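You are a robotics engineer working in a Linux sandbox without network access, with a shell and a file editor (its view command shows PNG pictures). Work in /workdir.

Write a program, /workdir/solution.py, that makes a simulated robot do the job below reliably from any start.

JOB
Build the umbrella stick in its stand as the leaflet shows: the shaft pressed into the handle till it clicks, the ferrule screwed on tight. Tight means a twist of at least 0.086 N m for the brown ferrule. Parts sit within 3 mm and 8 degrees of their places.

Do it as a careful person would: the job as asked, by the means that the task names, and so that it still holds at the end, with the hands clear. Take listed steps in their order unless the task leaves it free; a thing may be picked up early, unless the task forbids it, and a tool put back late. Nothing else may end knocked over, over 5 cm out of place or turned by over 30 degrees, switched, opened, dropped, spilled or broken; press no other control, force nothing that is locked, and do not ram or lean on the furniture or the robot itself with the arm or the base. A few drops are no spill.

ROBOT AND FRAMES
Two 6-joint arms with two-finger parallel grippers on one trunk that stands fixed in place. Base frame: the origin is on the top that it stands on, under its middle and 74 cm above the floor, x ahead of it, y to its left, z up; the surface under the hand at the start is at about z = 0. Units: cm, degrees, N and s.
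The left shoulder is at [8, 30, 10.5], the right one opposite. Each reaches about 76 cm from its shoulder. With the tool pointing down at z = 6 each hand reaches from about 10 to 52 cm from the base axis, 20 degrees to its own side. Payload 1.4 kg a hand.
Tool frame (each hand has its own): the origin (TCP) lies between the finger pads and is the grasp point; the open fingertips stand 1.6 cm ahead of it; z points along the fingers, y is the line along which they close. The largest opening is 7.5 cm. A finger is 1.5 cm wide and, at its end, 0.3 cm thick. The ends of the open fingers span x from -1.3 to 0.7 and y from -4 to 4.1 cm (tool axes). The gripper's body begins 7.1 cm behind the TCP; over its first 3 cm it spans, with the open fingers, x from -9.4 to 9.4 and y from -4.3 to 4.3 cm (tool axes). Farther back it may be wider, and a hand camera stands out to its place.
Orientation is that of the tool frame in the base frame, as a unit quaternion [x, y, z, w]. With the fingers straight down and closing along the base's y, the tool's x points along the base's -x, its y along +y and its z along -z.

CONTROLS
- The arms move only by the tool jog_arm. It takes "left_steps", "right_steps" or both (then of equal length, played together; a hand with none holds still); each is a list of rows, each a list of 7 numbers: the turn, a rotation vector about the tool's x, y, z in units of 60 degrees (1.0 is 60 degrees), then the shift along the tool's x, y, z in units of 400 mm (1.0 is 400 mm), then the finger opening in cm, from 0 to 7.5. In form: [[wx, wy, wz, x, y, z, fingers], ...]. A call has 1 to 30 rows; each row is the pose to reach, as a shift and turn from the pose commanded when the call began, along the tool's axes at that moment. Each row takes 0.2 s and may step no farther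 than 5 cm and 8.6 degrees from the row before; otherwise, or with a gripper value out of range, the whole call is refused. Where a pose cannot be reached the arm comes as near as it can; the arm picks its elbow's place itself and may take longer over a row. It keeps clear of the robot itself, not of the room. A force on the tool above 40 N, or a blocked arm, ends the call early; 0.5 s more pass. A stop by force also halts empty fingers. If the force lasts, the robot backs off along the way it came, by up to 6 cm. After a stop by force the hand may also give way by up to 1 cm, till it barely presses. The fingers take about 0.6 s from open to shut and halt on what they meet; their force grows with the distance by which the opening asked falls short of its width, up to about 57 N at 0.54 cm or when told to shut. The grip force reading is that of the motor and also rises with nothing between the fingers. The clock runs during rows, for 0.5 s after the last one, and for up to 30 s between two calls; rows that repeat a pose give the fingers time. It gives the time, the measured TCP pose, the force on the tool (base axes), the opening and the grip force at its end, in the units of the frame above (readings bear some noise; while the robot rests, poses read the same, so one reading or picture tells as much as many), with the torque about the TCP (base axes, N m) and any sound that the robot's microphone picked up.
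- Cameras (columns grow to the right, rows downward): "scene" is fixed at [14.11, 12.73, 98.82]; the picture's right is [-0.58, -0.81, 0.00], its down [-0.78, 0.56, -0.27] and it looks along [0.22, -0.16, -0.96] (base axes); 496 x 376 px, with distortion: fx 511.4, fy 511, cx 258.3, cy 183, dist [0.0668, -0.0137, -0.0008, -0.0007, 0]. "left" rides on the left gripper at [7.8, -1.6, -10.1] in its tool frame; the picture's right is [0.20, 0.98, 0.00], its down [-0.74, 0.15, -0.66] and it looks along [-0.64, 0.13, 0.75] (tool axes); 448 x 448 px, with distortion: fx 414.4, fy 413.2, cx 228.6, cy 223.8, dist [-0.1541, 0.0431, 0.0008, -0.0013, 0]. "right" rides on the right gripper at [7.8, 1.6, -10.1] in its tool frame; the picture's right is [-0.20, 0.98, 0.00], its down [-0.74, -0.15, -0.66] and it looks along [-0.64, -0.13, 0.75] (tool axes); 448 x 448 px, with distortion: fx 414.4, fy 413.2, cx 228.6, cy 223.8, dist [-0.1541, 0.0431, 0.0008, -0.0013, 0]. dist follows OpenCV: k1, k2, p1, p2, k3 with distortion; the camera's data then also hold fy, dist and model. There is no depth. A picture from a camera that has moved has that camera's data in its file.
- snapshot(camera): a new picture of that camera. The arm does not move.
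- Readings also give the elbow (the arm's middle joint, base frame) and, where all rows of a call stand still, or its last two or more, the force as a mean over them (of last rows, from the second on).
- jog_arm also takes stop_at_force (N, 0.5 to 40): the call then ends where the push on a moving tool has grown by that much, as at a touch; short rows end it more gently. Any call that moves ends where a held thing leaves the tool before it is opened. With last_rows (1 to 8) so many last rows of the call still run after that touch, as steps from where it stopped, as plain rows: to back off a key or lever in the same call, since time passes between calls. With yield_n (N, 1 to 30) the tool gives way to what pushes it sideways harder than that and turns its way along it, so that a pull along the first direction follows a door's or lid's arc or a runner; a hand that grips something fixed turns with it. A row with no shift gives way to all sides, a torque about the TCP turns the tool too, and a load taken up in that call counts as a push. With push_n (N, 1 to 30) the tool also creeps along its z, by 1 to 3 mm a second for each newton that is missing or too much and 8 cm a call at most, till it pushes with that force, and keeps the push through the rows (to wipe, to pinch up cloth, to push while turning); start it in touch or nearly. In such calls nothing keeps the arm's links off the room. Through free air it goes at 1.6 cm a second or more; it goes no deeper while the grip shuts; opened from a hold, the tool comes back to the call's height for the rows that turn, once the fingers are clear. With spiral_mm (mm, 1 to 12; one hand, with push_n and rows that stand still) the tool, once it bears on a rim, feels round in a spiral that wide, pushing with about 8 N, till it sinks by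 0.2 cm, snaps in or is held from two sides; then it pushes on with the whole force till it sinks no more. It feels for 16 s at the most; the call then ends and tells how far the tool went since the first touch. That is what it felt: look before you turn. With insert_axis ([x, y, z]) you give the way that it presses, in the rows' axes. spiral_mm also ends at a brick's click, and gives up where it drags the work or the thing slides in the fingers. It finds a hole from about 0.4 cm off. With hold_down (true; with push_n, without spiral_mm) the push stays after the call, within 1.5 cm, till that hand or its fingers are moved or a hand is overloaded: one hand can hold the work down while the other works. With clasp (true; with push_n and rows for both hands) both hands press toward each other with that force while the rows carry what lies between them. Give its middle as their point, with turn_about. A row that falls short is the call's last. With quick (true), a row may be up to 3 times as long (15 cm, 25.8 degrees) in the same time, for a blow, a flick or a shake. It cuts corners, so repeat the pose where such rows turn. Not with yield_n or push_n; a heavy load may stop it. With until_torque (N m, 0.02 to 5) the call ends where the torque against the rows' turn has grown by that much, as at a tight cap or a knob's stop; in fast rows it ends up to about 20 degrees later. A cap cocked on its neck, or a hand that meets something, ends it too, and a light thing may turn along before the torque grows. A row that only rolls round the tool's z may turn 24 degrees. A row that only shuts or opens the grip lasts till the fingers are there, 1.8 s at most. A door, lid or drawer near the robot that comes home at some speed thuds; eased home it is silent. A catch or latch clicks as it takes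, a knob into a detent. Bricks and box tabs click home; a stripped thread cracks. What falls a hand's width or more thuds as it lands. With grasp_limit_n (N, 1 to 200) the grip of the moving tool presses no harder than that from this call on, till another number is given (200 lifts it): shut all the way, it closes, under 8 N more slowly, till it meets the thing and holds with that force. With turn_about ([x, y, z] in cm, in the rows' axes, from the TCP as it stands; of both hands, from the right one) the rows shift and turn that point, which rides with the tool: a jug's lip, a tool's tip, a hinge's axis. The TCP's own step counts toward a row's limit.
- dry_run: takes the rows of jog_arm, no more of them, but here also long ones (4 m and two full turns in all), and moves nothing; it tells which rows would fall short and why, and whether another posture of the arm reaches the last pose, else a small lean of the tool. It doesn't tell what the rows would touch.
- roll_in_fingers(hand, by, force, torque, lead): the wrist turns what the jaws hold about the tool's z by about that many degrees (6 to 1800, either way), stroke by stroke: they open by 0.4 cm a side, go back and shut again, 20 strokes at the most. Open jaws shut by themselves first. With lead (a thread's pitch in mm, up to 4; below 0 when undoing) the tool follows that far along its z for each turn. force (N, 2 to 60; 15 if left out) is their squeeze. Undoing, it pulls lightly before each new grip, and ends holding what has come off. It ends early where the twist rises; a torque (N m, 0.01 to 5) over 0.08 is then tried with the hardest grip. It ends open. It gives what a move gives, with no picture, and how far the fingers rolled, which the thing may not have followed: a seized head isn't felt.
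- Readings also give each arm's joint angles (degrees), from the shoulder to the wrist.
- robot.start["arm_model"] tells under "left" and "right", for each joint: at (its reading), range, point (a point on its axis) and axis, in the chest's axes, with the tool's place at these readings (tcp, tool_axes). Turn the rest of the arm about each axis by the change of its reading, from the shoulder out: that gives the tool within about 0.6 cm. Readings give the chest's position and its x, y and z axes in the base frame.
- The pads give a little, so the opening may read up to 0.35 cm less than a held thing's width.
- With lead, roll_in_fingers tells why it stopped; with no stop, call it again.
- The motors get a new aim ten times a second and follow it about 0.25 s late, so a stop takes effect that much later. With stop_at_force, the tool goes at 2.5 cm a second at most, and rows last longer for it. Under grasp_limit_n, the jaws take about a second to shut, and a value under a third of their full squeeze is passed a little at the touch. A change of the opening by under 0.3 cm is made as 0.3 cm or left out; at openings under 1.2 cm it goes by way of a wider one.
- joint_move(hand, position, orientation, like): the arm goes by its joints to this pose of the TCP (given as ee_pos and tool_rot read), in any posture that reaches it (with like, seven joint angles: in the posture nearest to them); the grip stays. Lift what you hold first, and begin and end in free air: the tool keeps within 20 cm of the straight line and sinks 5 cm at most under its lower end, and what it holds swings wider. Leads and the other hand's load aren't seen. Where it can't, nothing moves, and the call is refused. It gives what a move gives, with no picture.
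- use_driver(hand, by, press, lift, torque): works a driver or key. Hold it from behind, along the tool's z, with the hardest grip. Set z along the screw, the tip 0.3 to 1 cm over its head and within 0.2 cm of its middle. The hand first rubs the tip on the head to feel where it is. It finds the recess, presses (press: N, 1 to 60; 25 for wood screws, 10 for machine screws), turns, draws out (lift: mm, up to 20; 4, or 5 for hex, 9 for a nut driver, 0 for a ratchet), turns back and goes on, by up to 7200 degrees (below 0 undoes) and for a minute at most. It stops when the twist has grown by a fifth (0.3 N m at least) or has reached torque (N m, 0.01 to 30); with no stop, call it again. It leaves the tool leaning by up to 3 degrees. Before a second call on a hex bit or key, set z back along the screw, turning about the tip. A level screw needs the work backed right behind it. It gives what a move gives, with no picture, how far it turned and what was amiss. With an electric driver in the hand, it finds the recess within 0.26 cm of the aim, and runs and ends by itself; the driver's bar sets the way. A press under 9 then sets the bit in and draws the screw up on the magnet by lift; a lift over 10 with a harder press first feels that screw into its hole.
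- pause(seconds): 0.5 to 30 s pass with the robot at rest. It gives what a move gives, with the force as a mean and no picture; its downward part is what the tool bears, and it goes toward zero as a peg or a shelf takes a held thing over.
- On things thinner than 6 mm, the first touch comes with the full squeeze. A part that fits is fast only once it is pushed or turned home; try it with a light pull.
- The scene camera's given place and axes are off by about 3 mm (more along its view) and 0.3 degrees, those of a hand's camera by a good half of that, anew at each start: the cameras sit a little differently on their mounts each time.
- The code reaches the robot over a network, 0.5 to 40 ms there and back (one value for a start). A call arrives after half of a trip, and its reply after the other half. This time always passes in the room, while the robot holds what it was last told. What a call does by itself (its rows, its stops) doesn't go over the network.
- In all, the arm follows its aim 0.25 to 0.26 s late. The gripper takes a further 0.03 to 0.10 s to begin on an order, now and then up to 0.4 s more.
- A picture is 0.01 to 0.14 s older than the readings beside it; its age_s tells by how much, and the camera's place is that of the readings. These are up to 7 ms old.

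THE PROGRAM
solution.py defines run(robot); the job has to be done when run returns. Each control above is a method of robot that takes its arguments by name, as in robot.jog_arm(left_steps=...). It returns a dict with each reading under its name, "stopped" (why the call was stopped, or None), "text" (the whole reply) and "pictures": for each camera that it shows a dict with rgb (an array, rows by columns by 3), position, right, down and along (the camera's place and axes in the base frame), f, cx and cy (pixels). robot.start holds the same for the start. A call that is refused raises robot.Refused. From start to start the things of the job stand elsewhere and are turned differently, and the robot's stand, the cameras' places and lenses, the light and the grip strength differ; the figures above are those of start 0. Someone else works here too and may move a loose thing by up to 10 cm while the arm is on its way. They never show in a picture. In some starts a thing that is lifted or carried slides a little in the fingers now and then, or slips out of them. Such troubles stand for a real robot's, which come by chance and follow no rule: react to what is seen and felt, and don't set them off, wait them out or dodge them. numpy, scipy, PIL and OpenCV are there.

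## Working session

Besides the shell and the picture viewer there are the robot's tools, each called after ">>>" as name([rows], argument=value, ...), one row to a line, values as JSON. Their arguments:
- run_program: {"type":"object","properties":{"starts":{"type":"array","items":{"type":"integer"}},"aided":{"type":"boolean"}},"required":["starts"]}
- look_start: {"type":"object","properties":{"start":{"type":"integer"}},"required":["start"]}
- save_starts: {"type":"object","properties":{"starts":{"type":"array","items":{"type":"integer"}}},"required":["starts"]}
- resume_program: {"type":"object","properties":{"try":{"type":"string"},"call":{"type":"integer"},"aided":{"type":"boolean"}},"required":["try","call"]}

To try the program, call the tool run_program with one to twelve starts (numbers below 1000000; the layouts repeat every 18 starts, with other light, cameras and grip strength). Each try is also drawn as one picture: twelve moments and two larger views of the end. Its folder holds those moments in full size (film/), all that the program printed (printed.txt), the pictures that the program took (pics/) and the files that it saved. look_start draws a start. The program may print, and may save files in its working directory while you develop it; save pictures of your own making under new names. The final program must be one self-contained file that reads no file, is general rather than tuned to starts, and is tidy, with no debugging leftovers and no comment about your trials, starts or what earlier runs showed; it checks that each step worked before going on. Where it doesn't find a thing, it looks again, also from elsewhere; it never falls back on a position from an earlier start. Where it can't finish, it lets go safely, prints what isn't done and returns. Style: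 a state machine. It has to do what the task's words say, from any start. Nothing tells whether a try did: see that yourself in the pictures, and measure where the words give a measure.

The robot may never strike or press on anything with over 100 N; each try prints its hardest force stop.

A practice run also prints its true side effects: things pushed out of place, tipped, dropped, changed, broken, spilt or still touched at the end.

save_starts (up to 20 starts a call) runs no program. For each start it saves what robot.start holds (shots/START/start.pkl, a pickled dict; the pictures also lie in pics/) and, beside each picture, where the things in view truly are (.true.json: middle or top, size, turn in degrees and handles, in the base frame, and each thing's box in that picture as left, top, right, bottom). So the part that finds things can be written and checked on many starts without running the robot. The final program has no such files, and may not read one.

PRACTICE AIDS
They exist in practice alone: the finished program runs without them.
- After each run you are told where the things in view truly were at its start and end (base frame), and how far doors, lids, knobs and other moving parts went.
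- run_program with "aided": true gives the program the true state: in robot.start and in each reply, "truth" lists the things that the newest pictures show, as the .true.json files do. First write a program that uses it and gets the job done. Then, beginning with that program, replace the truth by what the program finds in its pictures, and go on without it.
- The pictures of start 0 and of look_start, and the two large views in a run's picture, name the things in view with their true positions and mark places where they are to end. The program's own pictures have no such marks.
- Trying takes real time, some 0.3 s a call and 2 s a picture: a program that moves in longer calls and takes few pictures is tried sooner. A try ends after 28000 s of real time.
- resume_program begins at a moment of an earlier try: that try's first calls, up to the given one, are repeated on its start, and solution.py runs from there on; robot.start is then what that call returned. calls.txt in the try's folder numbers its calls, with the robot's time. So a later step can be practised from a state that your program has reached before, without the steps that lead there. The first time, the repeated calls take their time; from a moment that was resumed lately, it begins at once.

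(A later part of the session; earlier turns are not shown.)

View /workdir/v/m0.png

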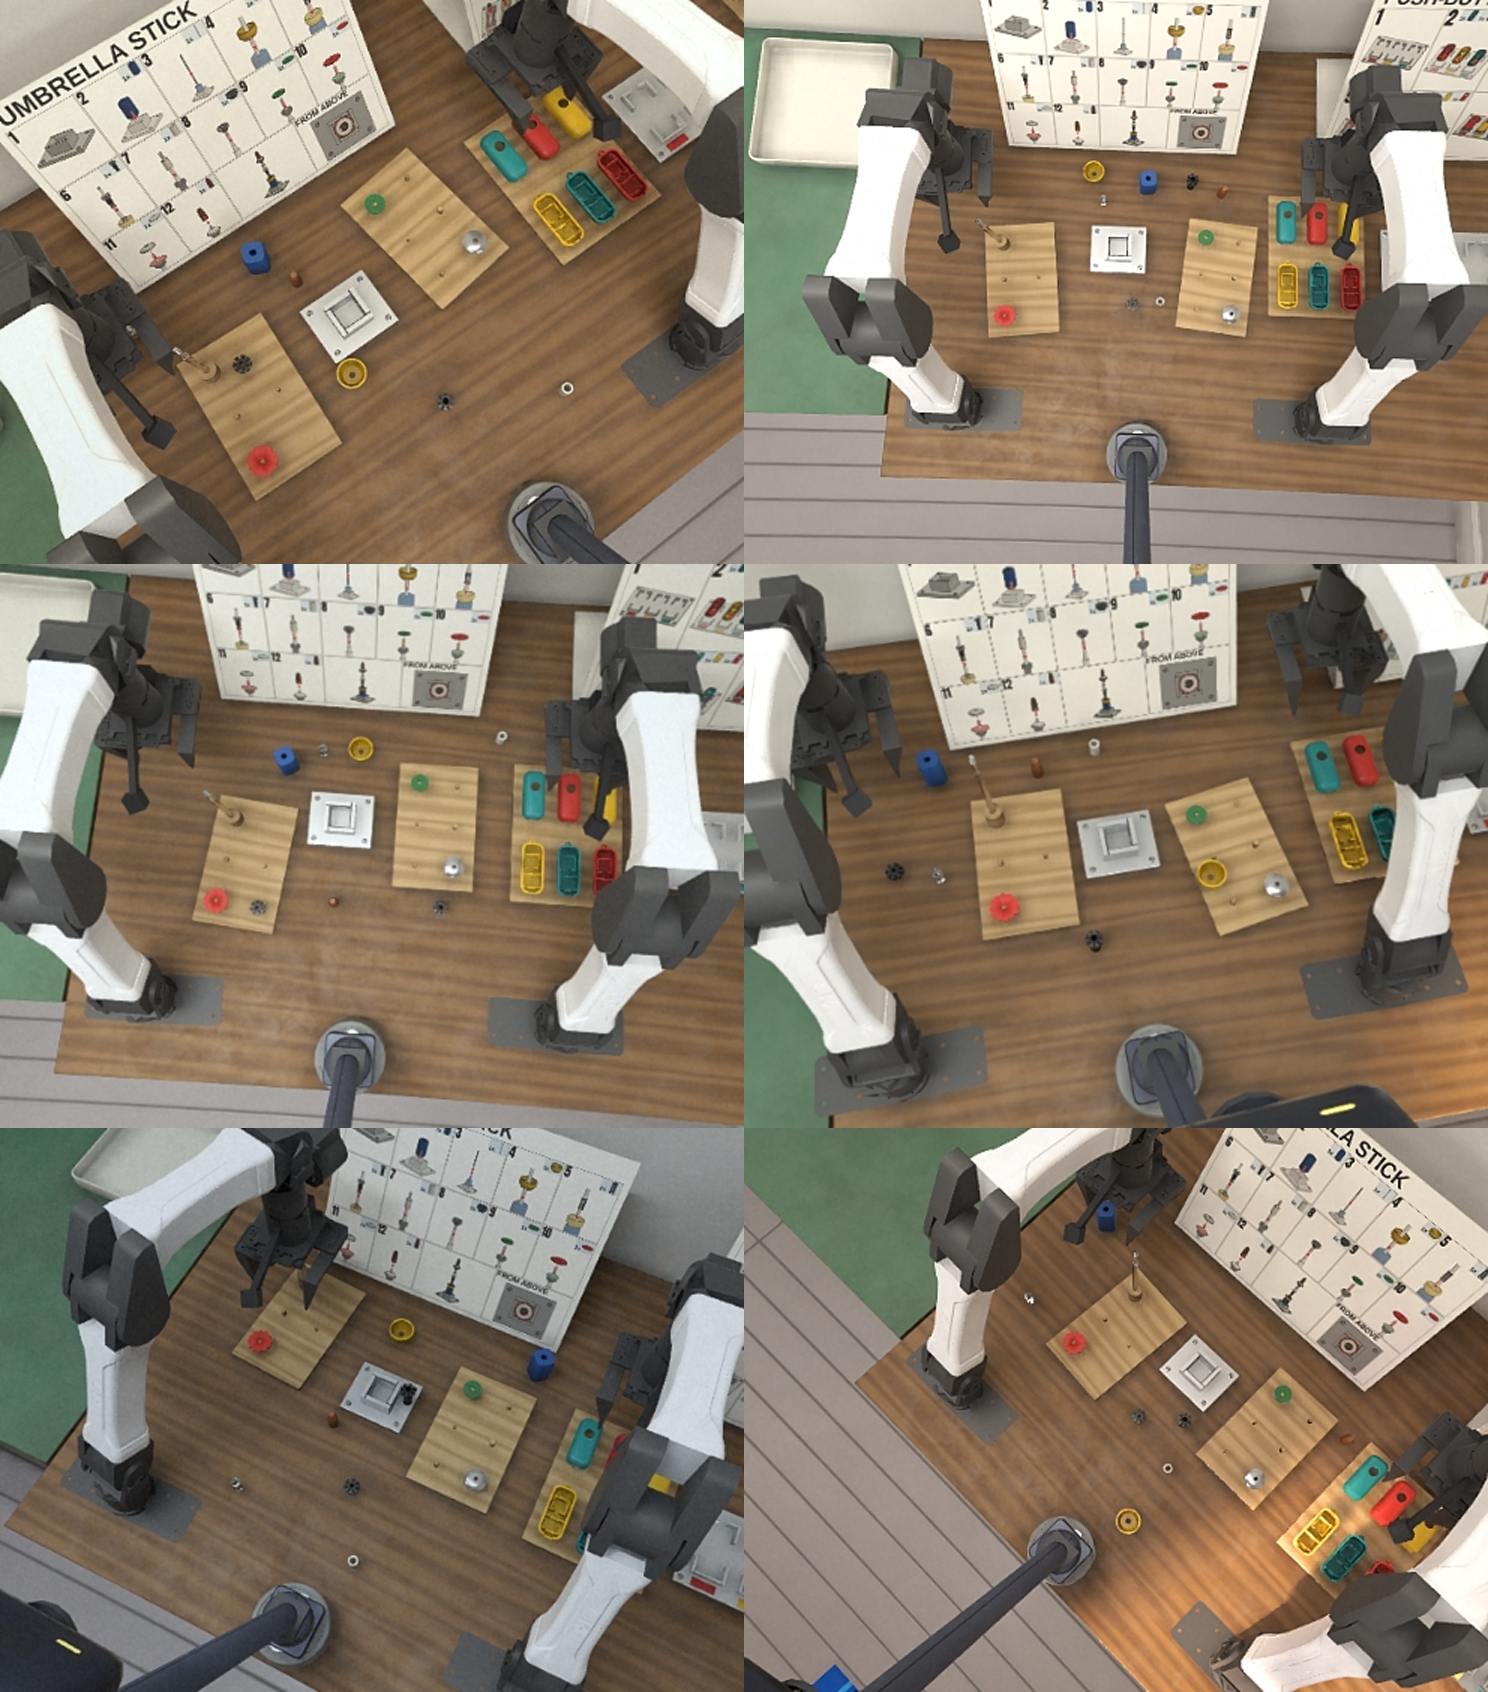

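View /workdir/v/m1.png

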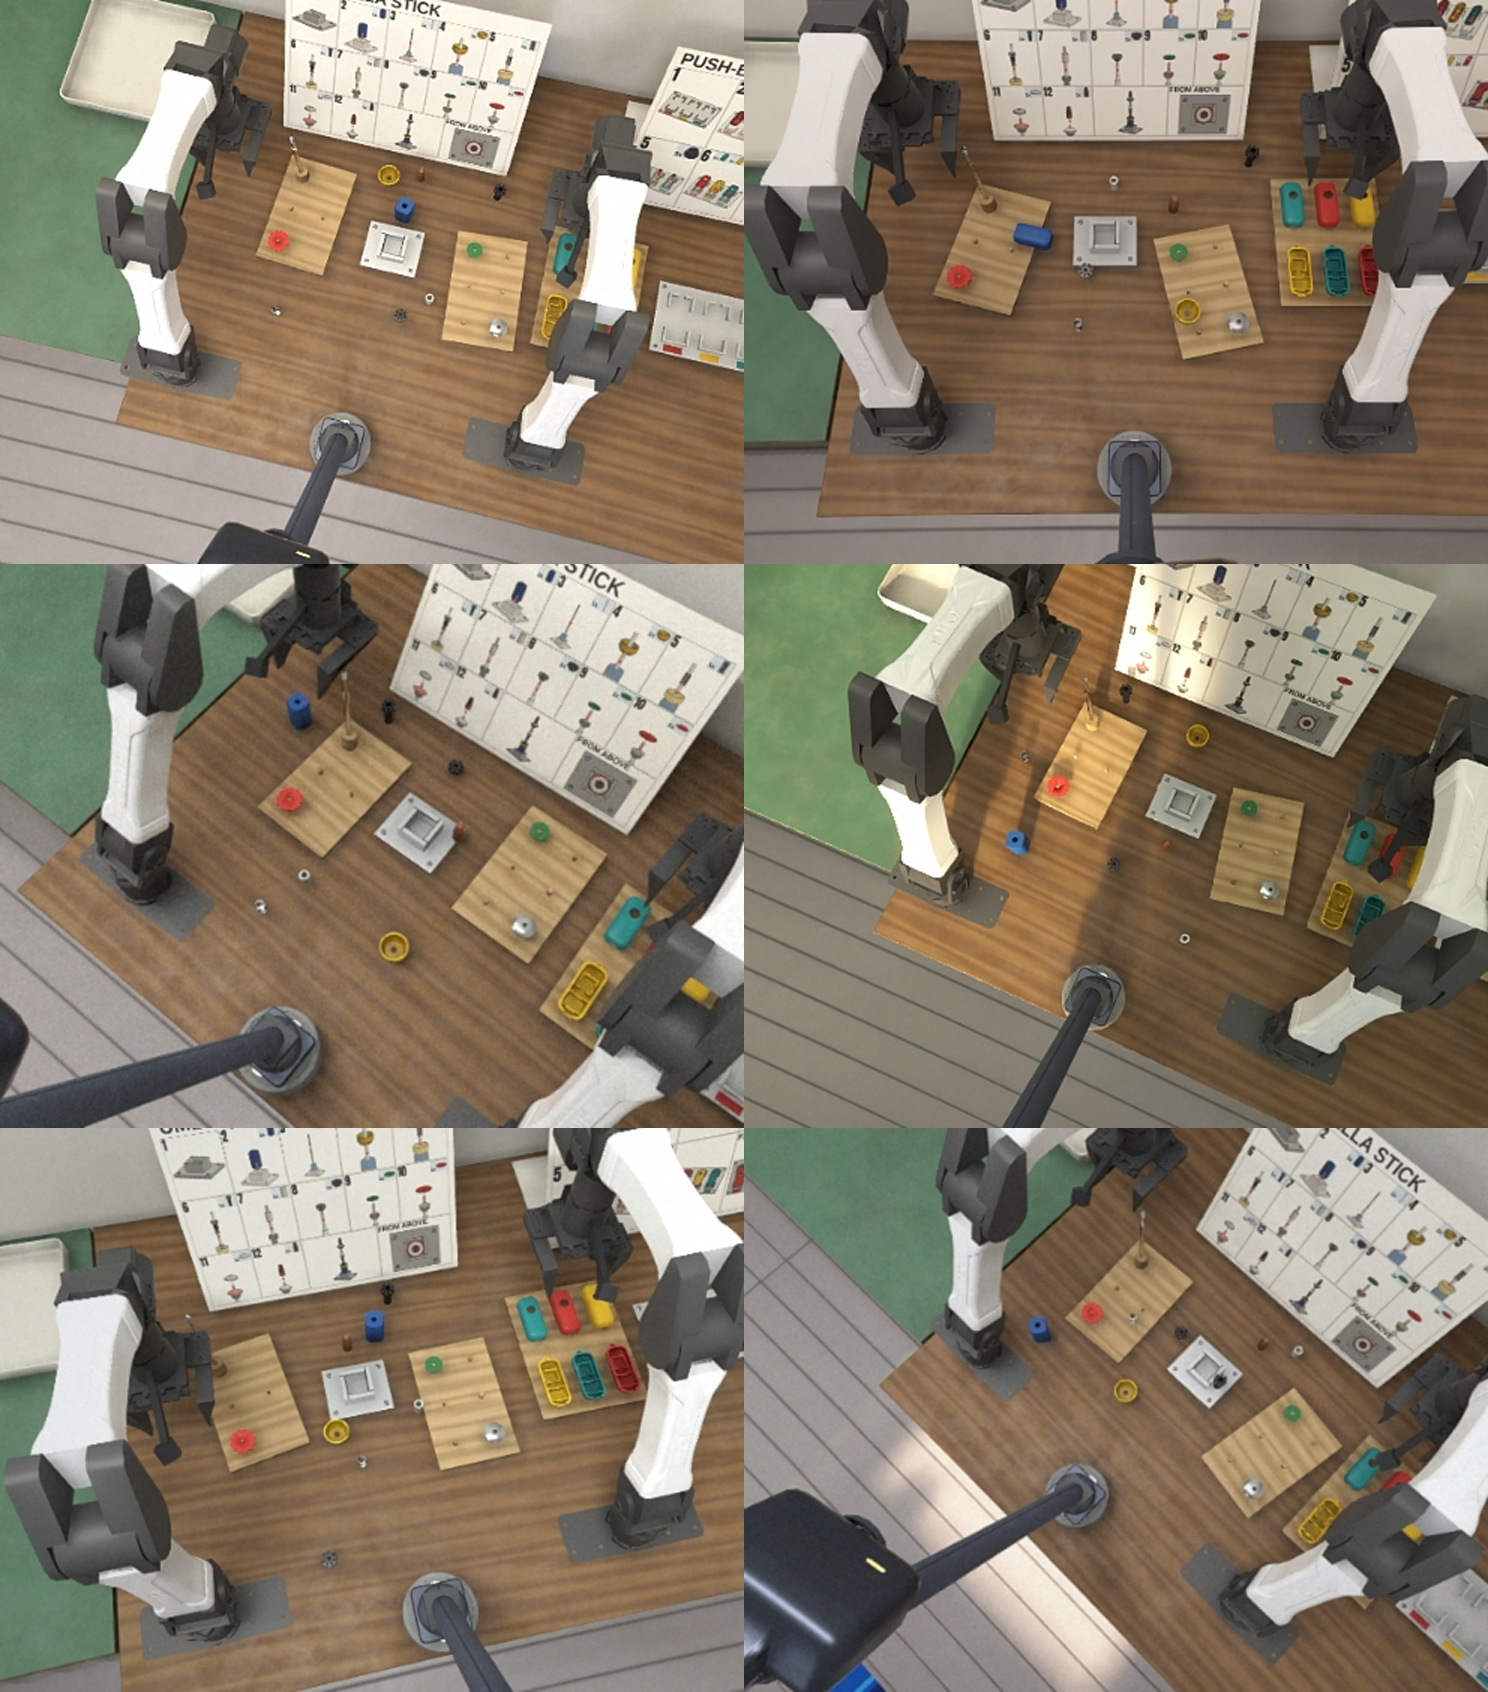

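View /workdir/v/m2.png

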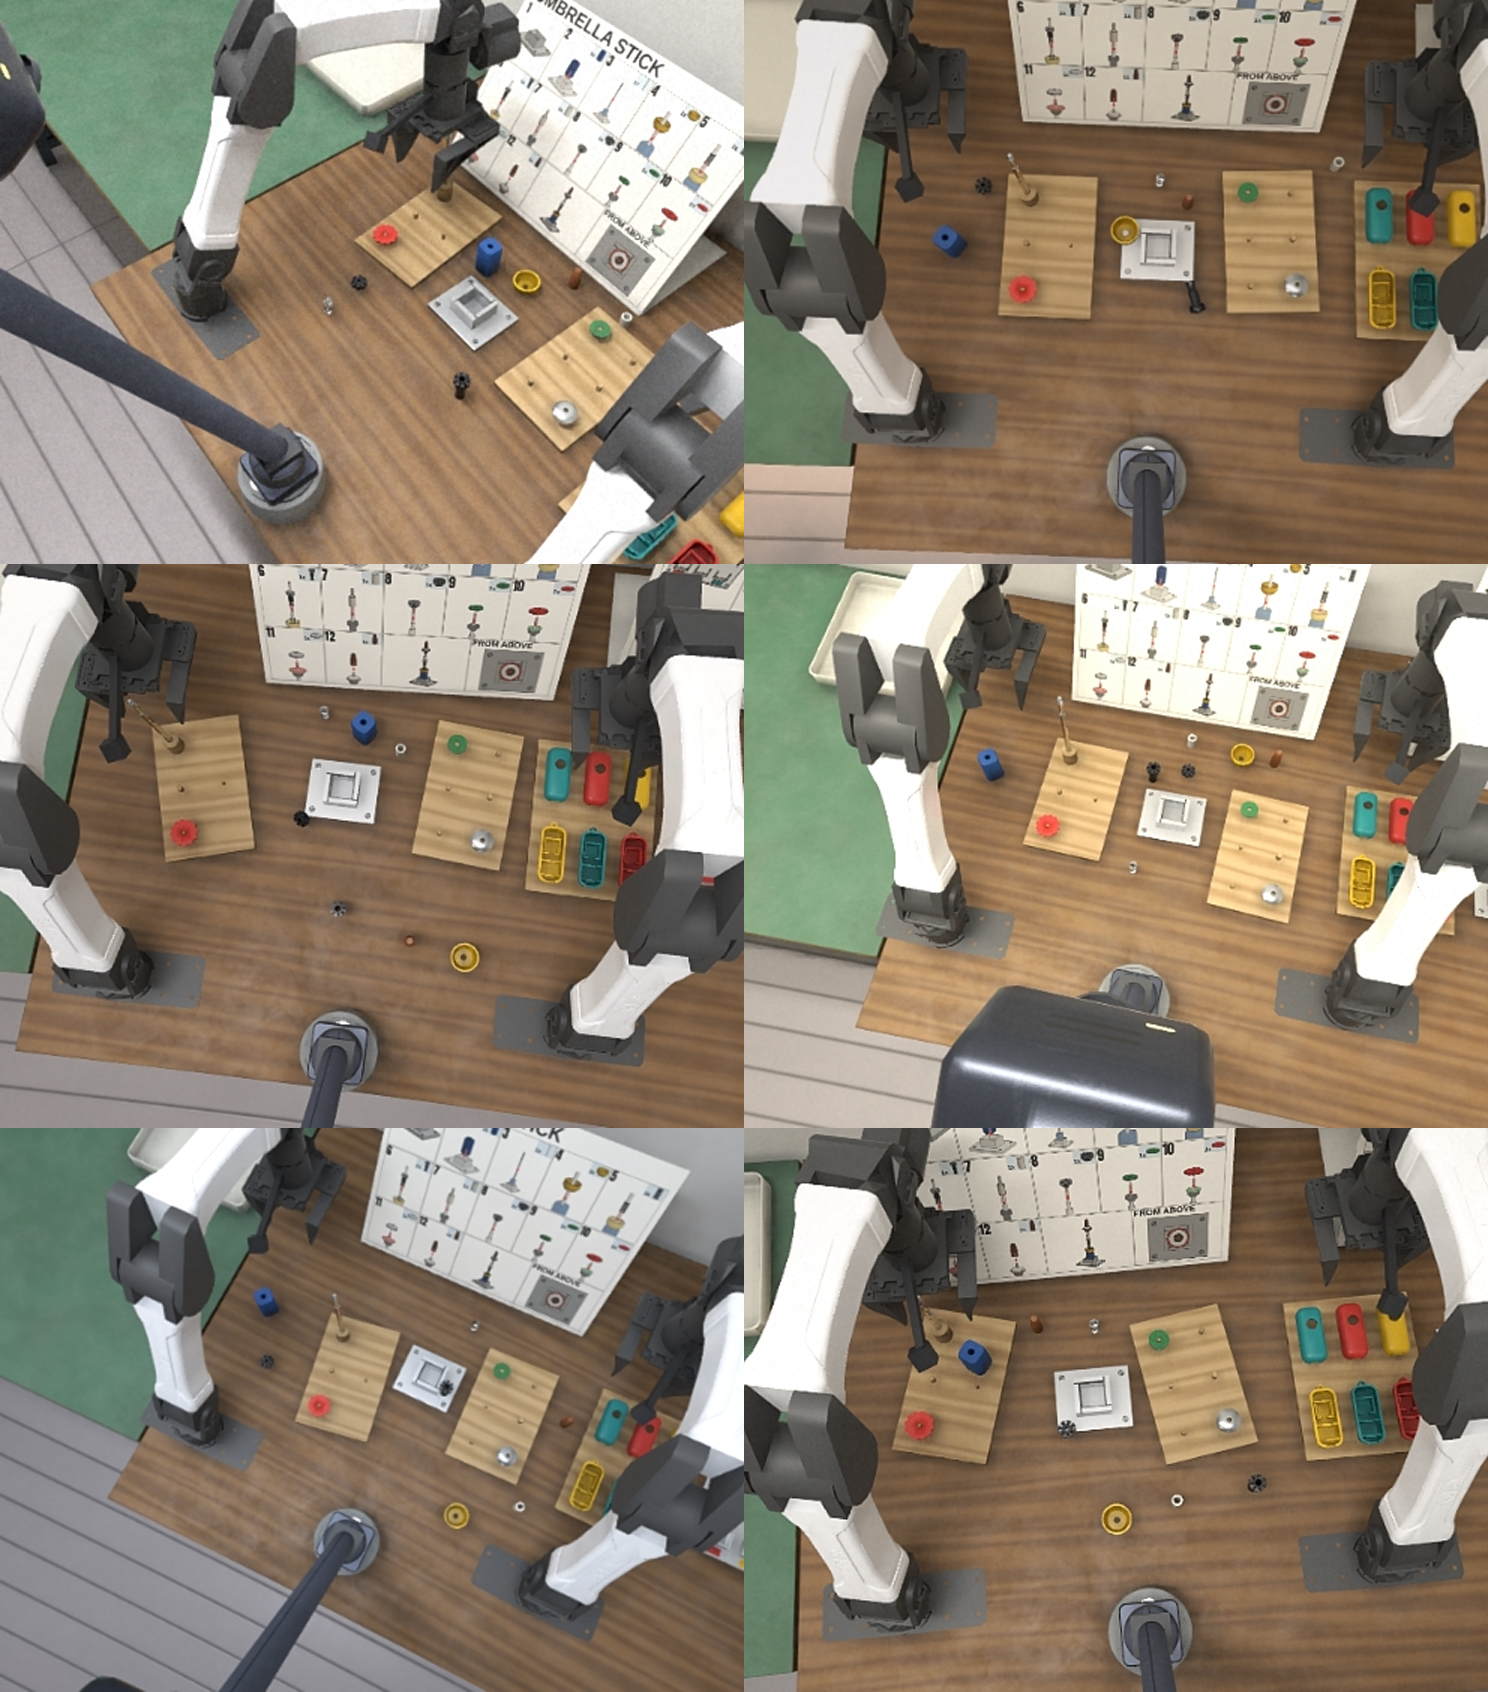

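```bash
cd /workdir; python3 -c "
import pickle,numpy as np
np.set_printoptions(precision=3,suppress=True,linewidth=150)
for s in range(18):
    d=pickle.load(open(f'shots/{s}/start.pkl','rb'))
    m=d['arm_model']['left']
    print(s,d['chest position'],m['point'][0],d['left_ee_pos'],d['right_ee_pos'],np.array(m['tcp'])+d['chest position']-d['left_ee_pos'],d['pictures']['left']['f'],d['pictures']['left']['dist'][:2],d['pictures']['scene']['position'],d['pictures']['scene']['f'])
"; python3 -c "
import importlib
for m in ['torch','sklearn','numba','matplotlib','mujoco','skimage','jax']:
    try: importlib.import_module(m); print(m,'ok')
    except Exception as e: print(m,'no')
"; which gcc cc g++; free -g; df -h /workdir
```

```text
0 [-0.0, 0.01, 10.48] [6.0, 30.0, -4.09] [39.65, 29.6, 11.31] [39.81, -29.53, 12.21] [ 0.01  0.01 -0.02] 414.4 [-0.154  0.043] [14.11 12.73 98.82] 511.4
1 [0.01, 0.01, 10.51] [6.0, 30.0, -4.09] [39.72, 30.01, 11.9] [39.75, -29.48, 12.16] [ 0.01  0.01 -0.01] 414.4 [-0.154  0.043] [15.36  1.6  99.16] 369.9
2 [0.0, 0.01, 10.5] [6.0, 30.0, -4.09] [39.75, 29.48, 11.47] [39.86, -29.44, 12.19] [-0.02  0.02  0.  ] 414.4 [-0.154  0.043] [15.35 -4.21 97.56] 417.4
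3 [-0.01, -0.01, 10.48] [6.0, 30.0, -4.09] [39.77, 29.42, 12.01] [39.89, -29.45, 12.21] [-0.02 -0.02 -0.03] 414.4 [-0.154  0.043] [-8.89  5.13 93.41] 496.3
4 [0.02, 0.0, 10.51] [6.0, 30.0, -4.09] [38.73, 21.94, 12.5] [39.79, -29.52, 12.2] [0.01 0.02 0.03] 414.4 [-0.154  0.043] [ -6.09 -16.77  98.85] 480.0
5 [0.0, 0.01, 10.49] [6.0, 30.0, -4.09] [39.82, 29.4, 11.25] [39.8, -29.45, 12.16] [-0.01  0.01 -0.01] 414.4 [-0.154  0.043] [ 10.39  -4.32 101.75] 424.2
6 [-0.0, 0.0, 10.51] [6.0, 30.0, -4.09] [39.74, 29.43, 11.44] [39.73, -29.53, 12.25] [ 0.   -0.01  0.02] 414.4 [-0.154  0.043] [ -0.82  -8.03 133.28] 511.4
7 [-0.0, -0.0, 10.51] [6.0, 30.0, -4.09] [39.67, 29.4, 14.86] [39.79, -29.56, 12.18] [0.   0.   0.01] 414.4 [-0.154  0.043] [-6.08  0.55 94.15] 427.8
8 [-0.01, 0.01, 10.5] [6.0, 30.0, -4.09] [39.79, 29.48, 11.46] [39.74, -29.53, 12.16] [-0.03  0.   -0.01] 414.4 [-0.154  0.043] [ -3.33 -18.41  96.11] 492.5
9 [0.01, -0.02, 10.49] [6.0, 30.0, -4.09] [39.76, 29.42, 11.41] [39.86, -29.53, 12.18] [ 0.   -0.03 -0.01] 414.4 [-0.154  0.043] [  7.31  -3.49 100.55] 395.6
10 [-0.0, -0.0, 10.53] [6.0, 30.0, -4.09] [30.56, 29.42, 11.68] [39.77, -29.5, 12.21] [0.   0.01 0.03] 414.4 [-0.154  0.043] [-4.2   8.12 94.19] 431.0
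11 [-0.0, -0.01, 10.5] [6.0, 30.0, -4.09] [39.76, 29.41, 11.47] [39.78, -29.54, 12.19] [-0.02 -0.02  0.  ] 414.4 [-0.154  0.043] [  2.62 -10.22 100.1 ] 398.1
12 [-0.0, -0.0, 10.5] [6.0, 30.0, -4.09] [38.83, 22.05, 13.14] [39.9, -29.56, 12.17] [ 0.   -0.01  0.  ] 414.4 [-0.154  0.043] [-13.52 -37.48  89.72] 511.4
13 [-0.01, 0.01, 10.49] [6.0, 30.0, -4.09] [39.77, 29.39, 11.45] [39.78, -29.52, 12.16] [ 0.    0.01 -0.01] 414.4 [-0.154  0.043] [ 9.09  2.12 98.61] 481.8
14 [-0.0, -0.01, 10.51] [6.0, 30.0, -4.09] [39.7, 29.4, 11.41] [39.76, -29.47, 12.21] [ 0.   -0.02  0.02] 414.4 [-0.154  0.043] [13.21 -5.53 94.88] 451.5
15 [-0.01, 0.01, 10.51] [6.0, 30.0, -4.09] [39.76, 29.36, 11.42] [39.84, -29.49, 12.18] [0.   0.01 0.  ] 414.4 [-0.154  0.043] [-11.2   -2.3   93.03] 416.7
16 [0.01, -0.0, 10.5] [6.0, 30.0, -4.09] [39.81, 29.41, 11.46] [39.82, -29.44, 12.21] [-0.    0.01 -0.02] 414.4 [-0.154  0.043] [ 3.29 -5.06 96.65] 391.6
17 [0.0, -0.01, 10.49] [6.0, 30.0, -4.09] [38.79, 22.01, 13.68] [39.78, -29.55, 12.22] [ 0.   -0.   -0.01] 414.4 [-0.154  0.043] [ 5.45  1.72 95.78] 491.1
torch no
sklearn no
numba no
matplotlib no
mujoco ok
skimage no
jax no
               total        used        free      shared  buff/cache   available
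Mem:               3           0           3           0           0           3
Swap:              0           0           0
Filesystem      Size  Used Avail Use% Mounted on
/dev/vda        252G  1.4G   80G   2% /which: no gcc in (/usr/local/sbin:/usr/local/bin:/usr/sbin:/usr/bin:/sbin:/bin)
which: no cc in (/usr/local/sbin:/usr/local/bin:/usr/sbin:/usr/bin:/sbin:/bin)
which: no g++ in (/usr/local/sbin:/usr/local/bin:/usr/sbin:/usr/bin:/sbin:/bin)
```

>>> look_start(start=7)

```text
t: 0.0
left_ee_pos: [39.67, 29.4, 14.86]
left_tool_rot: [-0.001, 1.0, -0.006, -0.006]
left_force: [0.7, -0.3, 0.4]
left_torque: [-0.01, 0.05, -0.02]
left_grip_width: 7.5
left_grip_force: 0.0
left_joint angles: [0.6, 26.0, 0.0, 67.3, 87.4, 89.3, 0.7]
left_elbow: [19.59, 29.9, 34.19]
right_ee_pos: [39.79, -29.56, 12.18]
right_tool_rot: [0.003, 1.0, 0.005, -0.01]
right_force: [-0.1, 0.8, 0.2]
right_torque: [0.0, 0.0, -0.01]
right_grip_width: 7.5
right_grip_force: 0.1
right_joint angles: [0.4, 25.9, 0.0, 73.6, 81.6, 89.5, 0.7]
right_elbow: [19.49, -29.9, 34.3]
chest position: [-0.0, -0.0, 10.51]
chest axes: [[1.0, 0.0, 0.0], [0.0, 1.0, 0.0], [0.0, 0.0, 1.0]]
pictures: runs/002_start7/pics/000_scene.png, runs/002_start7/pics/000_right.png, runs/002_start7/pics/000_left.png
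```

View /workdir/runs/002_start7/pics/000_scene.png

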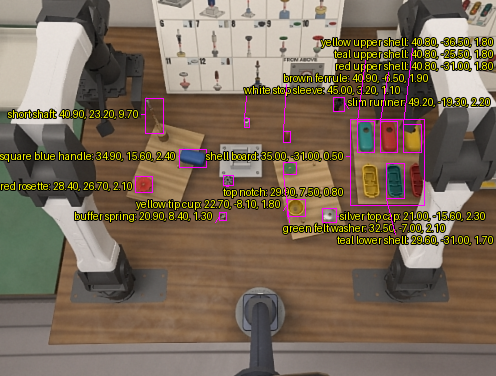

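```bash
cd /workdir; mkdir -p dev; cat > dev/kin0.py <<'EOF'
import numpy as np, cv2, time
from scipy.spatial.transform import Rotation as Rot

def unit(v):
    v=np.asarray(v,float); return v/np.linalg.norm(v)
def rotv(v): return cv2.Rodrigues(np.asarray(v,float).reshape(3))[0]
def logr(R): return Rot.from_matrix(R).as_rotvec()
def tool_rot(az,tilt,roll=0):
    """fingers lean by tilt from straight down toward azimuth az"""
    return rotv([0,0,np.radians(az)])@rotv([0,-np.radians(tilt),0])@np.diag([-1.,1,-1])@rotv([0,0,np.radians(roll)])

class Kin:
    def __init__(s,start,hand):
        m=start['arm_model'][hand]; c=np.array([0,0,10.5])
        k=[0,1,3,4,5,6]
        s.at=np.radians(np.array(m['at'])[k]); s.range=np.array(m['range'])[k]
        s.pt=np.array(m['point'])[k]+c; s.ax=np.array([unit(m['axis'][i]) for i in k])
        s.p=np.array(m['tcp'])+c; s.R=Rot.from_matrix(np.array(m['tool_axes']).T).as_matrix()
    def fk(s,q,full=False):
        R=np.eye(3); t=np.zeros(3); P=[];A=[]
        for i in range(6):
            P.append(R@s.pt[i]+t);A.append(R@s.ax[i])
            r=rotv(s.ax[i]*(np.radians(q[i])-s.at[i]))
            t=t+R@(s.pt[i]-r@s.pt[i]); R=R@r
        return (R@s.p+t,R@s.R,np.array(P),np.array(A)) if full else (R@s.p+t,R@s.R)
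    def ik(s,p,R,q=None):
        q=np.degrees(s.at) if q is None else np.array(q,float)
        for it in range(60):
            p0,R0,P,A=s.fk(q,True)
            e=np.r_[p-p0,20*logr(R@R0.T)]
            if np.linalg.norm(e)<1e-3: return q
            J=np.vstack([np.cross(A,p0-P).T,20*A.T])
            d=np.degrees(np.linalg.solve(J.T@J+0.1*np.eye(6),J.T@e))
            q=q+d*min(1,20/np.abs(d).max())
        return None
    def margin(s,q):
        return -99 if q is None else min((q-s.range[:,0]).min(),(s.range[:,1]-q).min())

class Arm:
    def __init__(s,robot,hand):
        s.r=robot;s.h=hand;s.kin=Kin(robot.start,hand);s.read(robot.start);s.cp=s.p.copy();s.cR=s.R.copy();s.g=7.5
    def read(s,o):
        s.o=o;s.p=np.array(o[s.h+'_ee_pos'],float);s.R=Rot.from_quat(o[s.h+'_tool_rot']).as_matrix()
        s.q=np.array(o[s.h+'_joint angles'])[[0,1,3,4,5,6]];s.f=np.array(o[s.h+'_force']);s.w=o[s.h+'_grip_width']
    def go(s,p,R=None,g=None,step=3,hold=1,**kw):
        p=np.array(p,float);R=s.cR if R is None else R; s.g=s.g if g is None else g
        while True:
            d=s.cR.T@(p-s.cp);w=logr(s.cR.T@R)
            n=max(1,int(np.ceil(max(np.linalg.norm(d)/step,np.degrees(np.linalg.norm(w))/7))))
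            m=min(n,30-hold)
            rows=[list(np.degrees(w)*k/n/60)+list(d*k/n/40)+[s.g] for k in range(1,m+1)]
            rows+=rows[-1:]*hold
            o=s.r.jog_arm(**{s.h+'_steps':[[float(x) for x in r] for r in rows]},**kw)
            s.cp=s.cp+s.cR@d*m/n;s.cR=s.cR@rotv(w*m/n);s.read(o)
            if m==n or o['stopped']: return o
EOF
cat > dev/t1.py <<'EOF'
def run(robot):
    np.set_printoptions(precision=2,suppress=True)
    a=Arm(robot,'right');L=Arm(robot,'left')
    def shot(a,tag):
        o=robot.snapshot(camera=a.h)
        print(tag,a.q,'err',a.p-a.cp,np.degrees(logr(a.R@a.cR.T)),a.f)
        return o
    o=a.go([36,-25,24],tool_rot(20,35));print(o['text'],o.keys(),o['pictures'].keys())
    o=shot(a,'a');print(o['text'],o.keys())
    for p,az,t in [([44,-6,20],25,45),([50,-4,22],20,45),([50,8,22],25,45),([50,-9,22],10,45),([47,6,12],25,40),([47,-6,12],15,40)]:
        o=a.go(p,tool_rot(az,t));shot(a,p)
    a.go([36,-15,20],tool_rot(30,35))
    for p,az,t in [([35,4,10],50,5),([44,8,9],40,25),([36,17,14],55,40),([36,18,22],55,60)]:
        o=a.go(p,tool_rot(az,t));shot(a,p)
    print(robot.dry_run(right_steps=[[0,-1,0,0,0,0,7.5]])['text'])
EOF
cat dev/kin0.py dev/t1.py > solution.py
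python3 -c "
import sys;sys.path.insert(0,'dev')
from kin0 import *
import pickle
np.set_printoptions(precision=2,suppress=True)
st=pickle.load(open('shots/0/start.pkl','rb'))
k=Kin(st,'right')
for q in [[0,0,90,90,90,0],[0,0,0,0,90,0]]:
    p,R,P,A=k.fk(q,True);print(p,R,P,A,sep='\n')
k=Kin(st,'left')
for q in [[0,0,90,90,90,0]]:
    p,R,P,A=k.fk(q,True);print(p,R,P,A,sep='\n')
k=Kin(st,'right')
for p,az,t in [([44,-6,20],25,45),([50,-4,22],20,45),([50,8,22],25,45),([50,-9,22],10,45),([47,6,12],25,40),([47,-6,12],15,40),([35,4,10],50,5),([44,8,9],40,25),([36,17,14],55,40),([36,18,22],55,60)]: print(k.ik(np.array(p),tool_rot(az,t)))
for z in [16,20,22,24,26]:
  for t in [0,10,20,30,45,60,90]: print(z,t,k.ik(np.array([35,3,z]),tool_rot(48,t)))
"
```

```text
[ 28.09 -29.99  18.88]
[[-1. -0.  0.]
 [-0.  1.  0.]
 [-0.  0. -1.]]
[[  6.   -30.     6.41]
 [  8.   -29.99  10.5 ]
 [  8.   -30.    36.9 ]
 [ 32.49 -30.    42.91]
 [ 36.45 -29.99  35.5 ]
 [ 32.5  -30.    31.98]]
[[ 0.  0.  1.]
 [-0.  1.  0.]
 [-0.  1.  0.]
 [-0.  1.  0.]
 [-1. -0. -0.]
 [ 0.  0. -1.]]
[  6.39 -29.99  85.43]
[[ 1. -0. -0.]
 [ 0.  1.  0.]
 [ 0. -0.  1.]]
[[  6.   -30.     6.41]
 [  8.   -29.99  10.5 ]
 [  8.   -30.    36.9 ]
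 [  1.99 -30.    61.4 ]
 [ -1.97 -30.    68.8 ]
 [  1.99 -30.    72.33]]
[[ 0.  0.  1.]
 [-0.  1.  0.]
 [-0.  1.  0.]
 [-0.  1.  0.]
 [ 1.  0.  0.]
 [-0.  0.  1.]]
[28.1  30.01 18.87]
[[-1.  0.  0.]
 [ 0.  1.  0.]
 [-0.  0. -1.]]
[[ 6.   30.    6.41]
 [ 8.   30.   10.5 ]
 [ 8.   30.   36.91]
 [32.5  30.   42.9 ]
 [36.44 30.   35.5 ]
 [32.5  30.   31.98]]
[[ 0.  0. -1.]
 [ 0.  1.  0.]
 [ 0.  1.  0.]
 [ 0.  1. -0.]
 [ 1. -0. -0.]
 [ 0.  0.  1.]]
[33.99  9.19 86.45 39.72 96.35  6.39]
[32.7  25.87 59.62 50.22 98.95  9.06]
None
[ 28.78  20.31  67.39  48.87 103.16  13.52]
[ 43.75  36.79  63.07  41.66 101.92  14.58]
[ 33.07  19.34  89.12  32.96 101.51  14.04]
[49.56 52.7  33.01 89.29 89.96 -0.44]
[45.29 53.43 35.63 66.04 92.24  4.8 ]
[57.81 39.7  53.97 46.37 91.81  2.16]
[58.81 24.67 71.5  23.89 93.3   1.91]
16 0 None
16 10 None
16 20 [48.71 31.03 56.73 72.25 90.24  0.67]
16 30 [48.76 19.39 76.16 54.45 90.38  0.66]
16 45 [48.85  6.17 99.07 29.77 90.6   0.6 ]
16 60 [ 48.94  -3.02 118.32   4.71  90.82   0.48]
16 90 [ 49.1   -2.6  147.15 -54.55  91.1    0.  ]
20 0 None
20 10 None
20 20 [48.71 37.27 36.61 86.13 90.24  0.67]
20 30 [48.76 21.81 63.47 64.72 90.38  0.66]
20 45 [48.85  6.65 89.42 38.93 90.6   0.6 ]
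20 60 [ 48.94  -4.08 110.15  13.94  90.82   0.48]
20 90 [ 49.1   -9.14 141.75 -42.61  91.1    0.  ]
22 0 None
22 10 None
22 20 None
22 30 [48.76 24.03 55.4  70.57 90.38  0.66]
22 45 [48.85  7.45 83.91 43.65 90.6   0.6 ]
22 60 [ 48.94  -4.08 105.6   18.48  90.82   0.48]
22 90 [ 49.1  -11.5  138.56 -37.06  91.1    0.  ]
24 0 None
24 10 None
24 20 None
24 30 [48.76 27.44 45.11 77.46 90.38  0.66]
24 45 [48.85  8.66 77.81 48.54 90.6   0.6 ]
24 60 [ 48.94  -3.74 100.73  23.02  90.82   0.48]
24 90 [ 49.1  -13.33 135.09 -31.76  91.1    0.  ]
26 0 None
26 10 None
26 20 None
26 30 [48.76 33.99 28.57 87.45 90.38  0.66]
26 45 [48.85 10.35 70.97 53.68 90.6   0.6 ]
26 60 [48.94 -3.05 95.48 27.58 90.82  0.48]
26 90 [ 49.1  -14.66 131.36 -26.7   91.1    0.  ]
```

```bash
cd /workdir; sed -i 's/(\[50,8,22\],25,45)/([48,6,22],30,55)/; s/(\[35,4,10\],50,5)/([35,4,10],50,15)/' dev/t1.py; cat dev/kin0.py dev/t1.py > solution.py
```

```text
(no output)
```

>>> run_program(starts=[1], aided=true)

```text
start 1: the program ran to its end; ended at 22 s after 24 calls; force stops 0; side effects: none; picture: runs/003_start1/film.png
truly, at the start (base frame, cm): square blue handle middle [46.9, -0.4, 2.8], turned 97.0 degrees; yellow tip cup middle [49.1, 9.6, 0.9], turned -48.0 degrees; buffer spring middle [43.8, 7.6, 1.3], turned 91.0 degrees; slim runner middle [47.4, -8.3, 2.2], turned 112.0 degrees; white stop sleeve middle [25.6, -3.3, 1.1], turned 94.0 degrees; top notch middle [25.1, 1.6, 0.7], turned 119.0 degrees; green felt washer middle [37.4, -11.1, 2.1], turned -96.0 degrees; red rosette middle [22.2, 23.8, 2.1], turned -84.0 degrees; silver top cap middle [23.9, -15.7, 2.3], turned -96.0 degrees; short shaft middle [35.1, 25.2, 9.7], turned -84.0 degrees; brown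 ferrule middle [46.1, -14.0, 1.9], turned -28.0 degrees; red upper shell middle [40.8, -31.0, 1.8], turned -90.0 degrees; teal upper shell middle [40.8, -25.5, 1.8], turned -90.0 degrees; yellow upper shell middle [40.8, -36.5, 1.8], turned -90.0 degrees; shell board middle [35.0, -31.0, 0.5], turned -90.0 degrees; teal lower shell middle [29.6, -31.0, 1.7], turned -90.0 degrees
truly, at the end (base frame, cm): square blue handle middle [46.9, -0.4, 2.8], turned 97.0 degrees; yellow tip cup middle [49.1, 9.6, 0.9], turned -48.0 degrees; buffer spring middle [43.8, 7.6, 1.3], turned 91.0 degrees; slim runner middle [47.4, -8.3, 2.2], turned 112.0 degrees; green felt washer middle [37.4, -11.1, 2.1], turned -96.0 degrees; red rosette middle [22.2, 23.8, 2.1], turned -84.0 degrees; short shaft middle [35.1, 25.2, 9.7], turned -84.0 degrees; brown ferrule middle [46.1, -14.0, 1.9], turned -28.0 degrees; peg board middle [29.0, 21.5, 2.0], turned -84.0 degrees; stick leaflet middle [63.4, 4.5, 13.3], turned -90.0 degrees; white tray middle [59.5, 58.5, 1.5], turned -90.0 degrees; peg board middle [30.7, -13.4, 1.1], turned -96.0 degrees
t: 1.9
left_ee_pos: [39.72, 30.0, 11.89]
left_tool_rot: [0.006, 1.0, 0.003, 0.002]
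left_force: [-0.2, -0.5, -0.4]
left_torque: [0.01, 0.01, 0.0]
left_grip_width: 7.51
left_grip_force: 0.0
left_joint angles: [0.3, 24.2, 0.0, 76.5, 79.1, 90.4, -0.4]
left_elbow: [18.78, 29.89, 34.59]
right_ee_pos: [35.85, -25.38, 24.04]
right_tool_rot: [-0.156, 0.943, 0.047, 0.291]
right_force: [1.6, -0.2, 2.7]
right_torque: [-0.02, 0.05, -0.05]
right_grip_width: 7.51
right_grip_force: 0.0
right_joint angles: [6.6, -10.3, 0.0, 90.8, 65.8, 83.3, -10.1]
right_elbow: [3.3, -30.29, 36.51]
right joints allow a turn about the tool's z of: [130.0, -110.0]
chest position: [0.01, 0.01, 10.51]
chest axes: [[1.0, 0.0, 0.0], [0.0, 1.0, 0.0], [0.0, 0.0, 1.0]] dict_keys(['stopped', 'text', 't', 'left_ee_pos', 'left_tool_rot', 'left_force', 'left_torque', 'left_grip_width', 'left_grip_force', 'left_joint angles', 'left_elbow', 'right_ee_pos', 'right_tool_rot', 'right_force', 'right_torque', 'right_grip_width', 'right_grip_force', 'right_joint angles', 'right_elbow', "right joints allow a turn about the tool's z of", 'chest position', 'chest axes', 'truth', 'pictures']) dict_keys([])
a [  6.6 -10.3  90.8  65.8  83.3 -10.1] err [-0.15 -0.38  0.04] [-0.36  0.64 -1.25] [ 1.6 -0.2  2.7]
taken dict_keys(['stopped', 'text', 'taken', 'truth', 'pictures'])
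[44, -6, 20] [33.8  8.1 87.9 40.5 95.6  5.9] err [-0.72 -0.47 -0.42] [-0.62  1.15  0.62] [-2.9 -2.2 -2.3]
[50, -4, 22] [33.  24.5 60.9 49.5 98.2  8.4] err [-0.48  0.19  0.52] [ 0.55 -0.67  1.27] [-5.8 -3.6 -4.2]
[48, 6, 22] [ 42.8  25.6  63.7  35.7 100.    8.1] err [-0.15 -0.39  1.34] [ 1.17 -0.1  -0.01] [ 0.5 -0.6  2.5]
[50, -9, 22] [ 28.6  21.6  66.9  48.2 102.4  12.6] err [ 0.52  0.3  -0.6 ] [-0.22  0.25  0.97] [4.6 1.3 1.4]
[47, 6, 12] [ 43.8  35.8  63.8  42.9 102.4  14.1] err [-0.5 -0.6  0.2] [-1.25  0.33  0.14] [-5.  -4.5 -1.1]
[47, -6, 12] [ 33.3  21.   87.5  34.6 102.1  14.1] err [ 0.07  0.09 -0.56] [-1.28  1.06 -0.12] [4.4 3.2 1.7]
[35, 4, 10] [49.1 35.4 62.9 66.1 89.9 -1. ] err [ 0.25 -0.28  0.09] [ 0.36 -0.55  0.  ] [-3.9 -4.5 -2. ]
[44, 8, 9] [45.4 51.2 38.9 64.8 91.4  4. ] err [-0.53 -0.12  0.34] [0.35 0.32 1.25] [-6.6 -4.9 -2.1]
[36, 17, 14] [57.7 40.7 54.2 46.9 91.5  2.7] err [-0.17 -0.15 -1.18] [-1.08  1.47 -0.25] [3.5 5.6 1.7]
[36, 18, 22] [58.5 25.1 71.7 24.5 92.6  2.5] err [-0.02 -0.14 -0.82] [-0.56  1.43 -0.03] [2.4 3.8 1.6]
every row is in reach
```

```bash
cd /workdir; ls runs/003_start1 runs/003_start1/pics | head -60; head -c 1500 runs/003_start1/calls.txt; cat > dev/mont.py <<'EOF'
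import sys,cv2,numpy as np,glob
# mont.py out cols scale files...
out,cols,sc=sys.argv[1],int(sys.argv[2]),float(sys.argv[3])
ims=[]
for f in sys.argv[4:]:
    im=cv2.imread(f)
    if f.endswith(('_left.png','_right.png')): im=im[::-1,::-1].copy()
    im=cv2.resize(im,None,fx=sc,fy=sc,interpolation=cv2.INTER_CUBIC if sc>1 else cv2.INTER_AREA)
    cv2.putText(im,f.split('/')[-1][:-4],(3,14),0,0.45,(0,255,255),1);ims.append(im)
h=max(i.shape[0] for i in ims);w=max(i.shape[1] for i in ims)
ims=[cv2.copyMakeBorder(i,0,h-i.shape[0],0,w-i.shape[1],0) for i in ims]
while len(ims)%cols: ims.append(np.zeros_like(ims[0]))
cv2.imwrite(out,np.vstack([np.hstack(ims[i:i+cols]) for i in range(0,len(ims),cols)]))
EOF
python3 dev/mont.py v/a.png 4 1 runs/003_start1/pics/*right.png
```

```text
runs/003_start1:
calls.txt
film
film.png
pics
printed.txt
solution.py

runs/003_start1/pics:
000_left.json
000_left.png
000_right.json
000_right.png
000_scene.json
000_scene.png
002_right.json
002_right.png
004_right.json
004_right.png
007_right.json
007_right.png
009_right.json
009_right.png
011_right.json
011_right.png
014_right.json
014_right.png
016_right.json
016_right.png
020_right.json
020_right.png
022_right.json
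022_right.png
024_right.json
024_right.png
026_right.json
026_right.png
1 1.9 s jog_arm
2 1.9 s snapshot
3 4.3 s jog_arm
4 4.3 s snapshot
5 5.7 s jog_arm
6 5.7 s snapshot
7 7.2 s jog_arm
8 7.2 s snapshot
9 9.2 s jog_arm
10 9.2 s snapshot
11 11.3 s jog_arm
12 11.3 s snapshot
13 13.0 s jog_arm
14 13.0 s snapshot
15 14.9 s jog_arm
16 17.3 s jog_arm
17 17.3 s snapshot
18 18.8 s jog_arm
19 18.8 s snapshot
20 20.5 s jog_arm
21 20.5 s snapshot
22 21.9 s jog_arm
23 21.9 s snapshot
24 21.9 s dry_run
```

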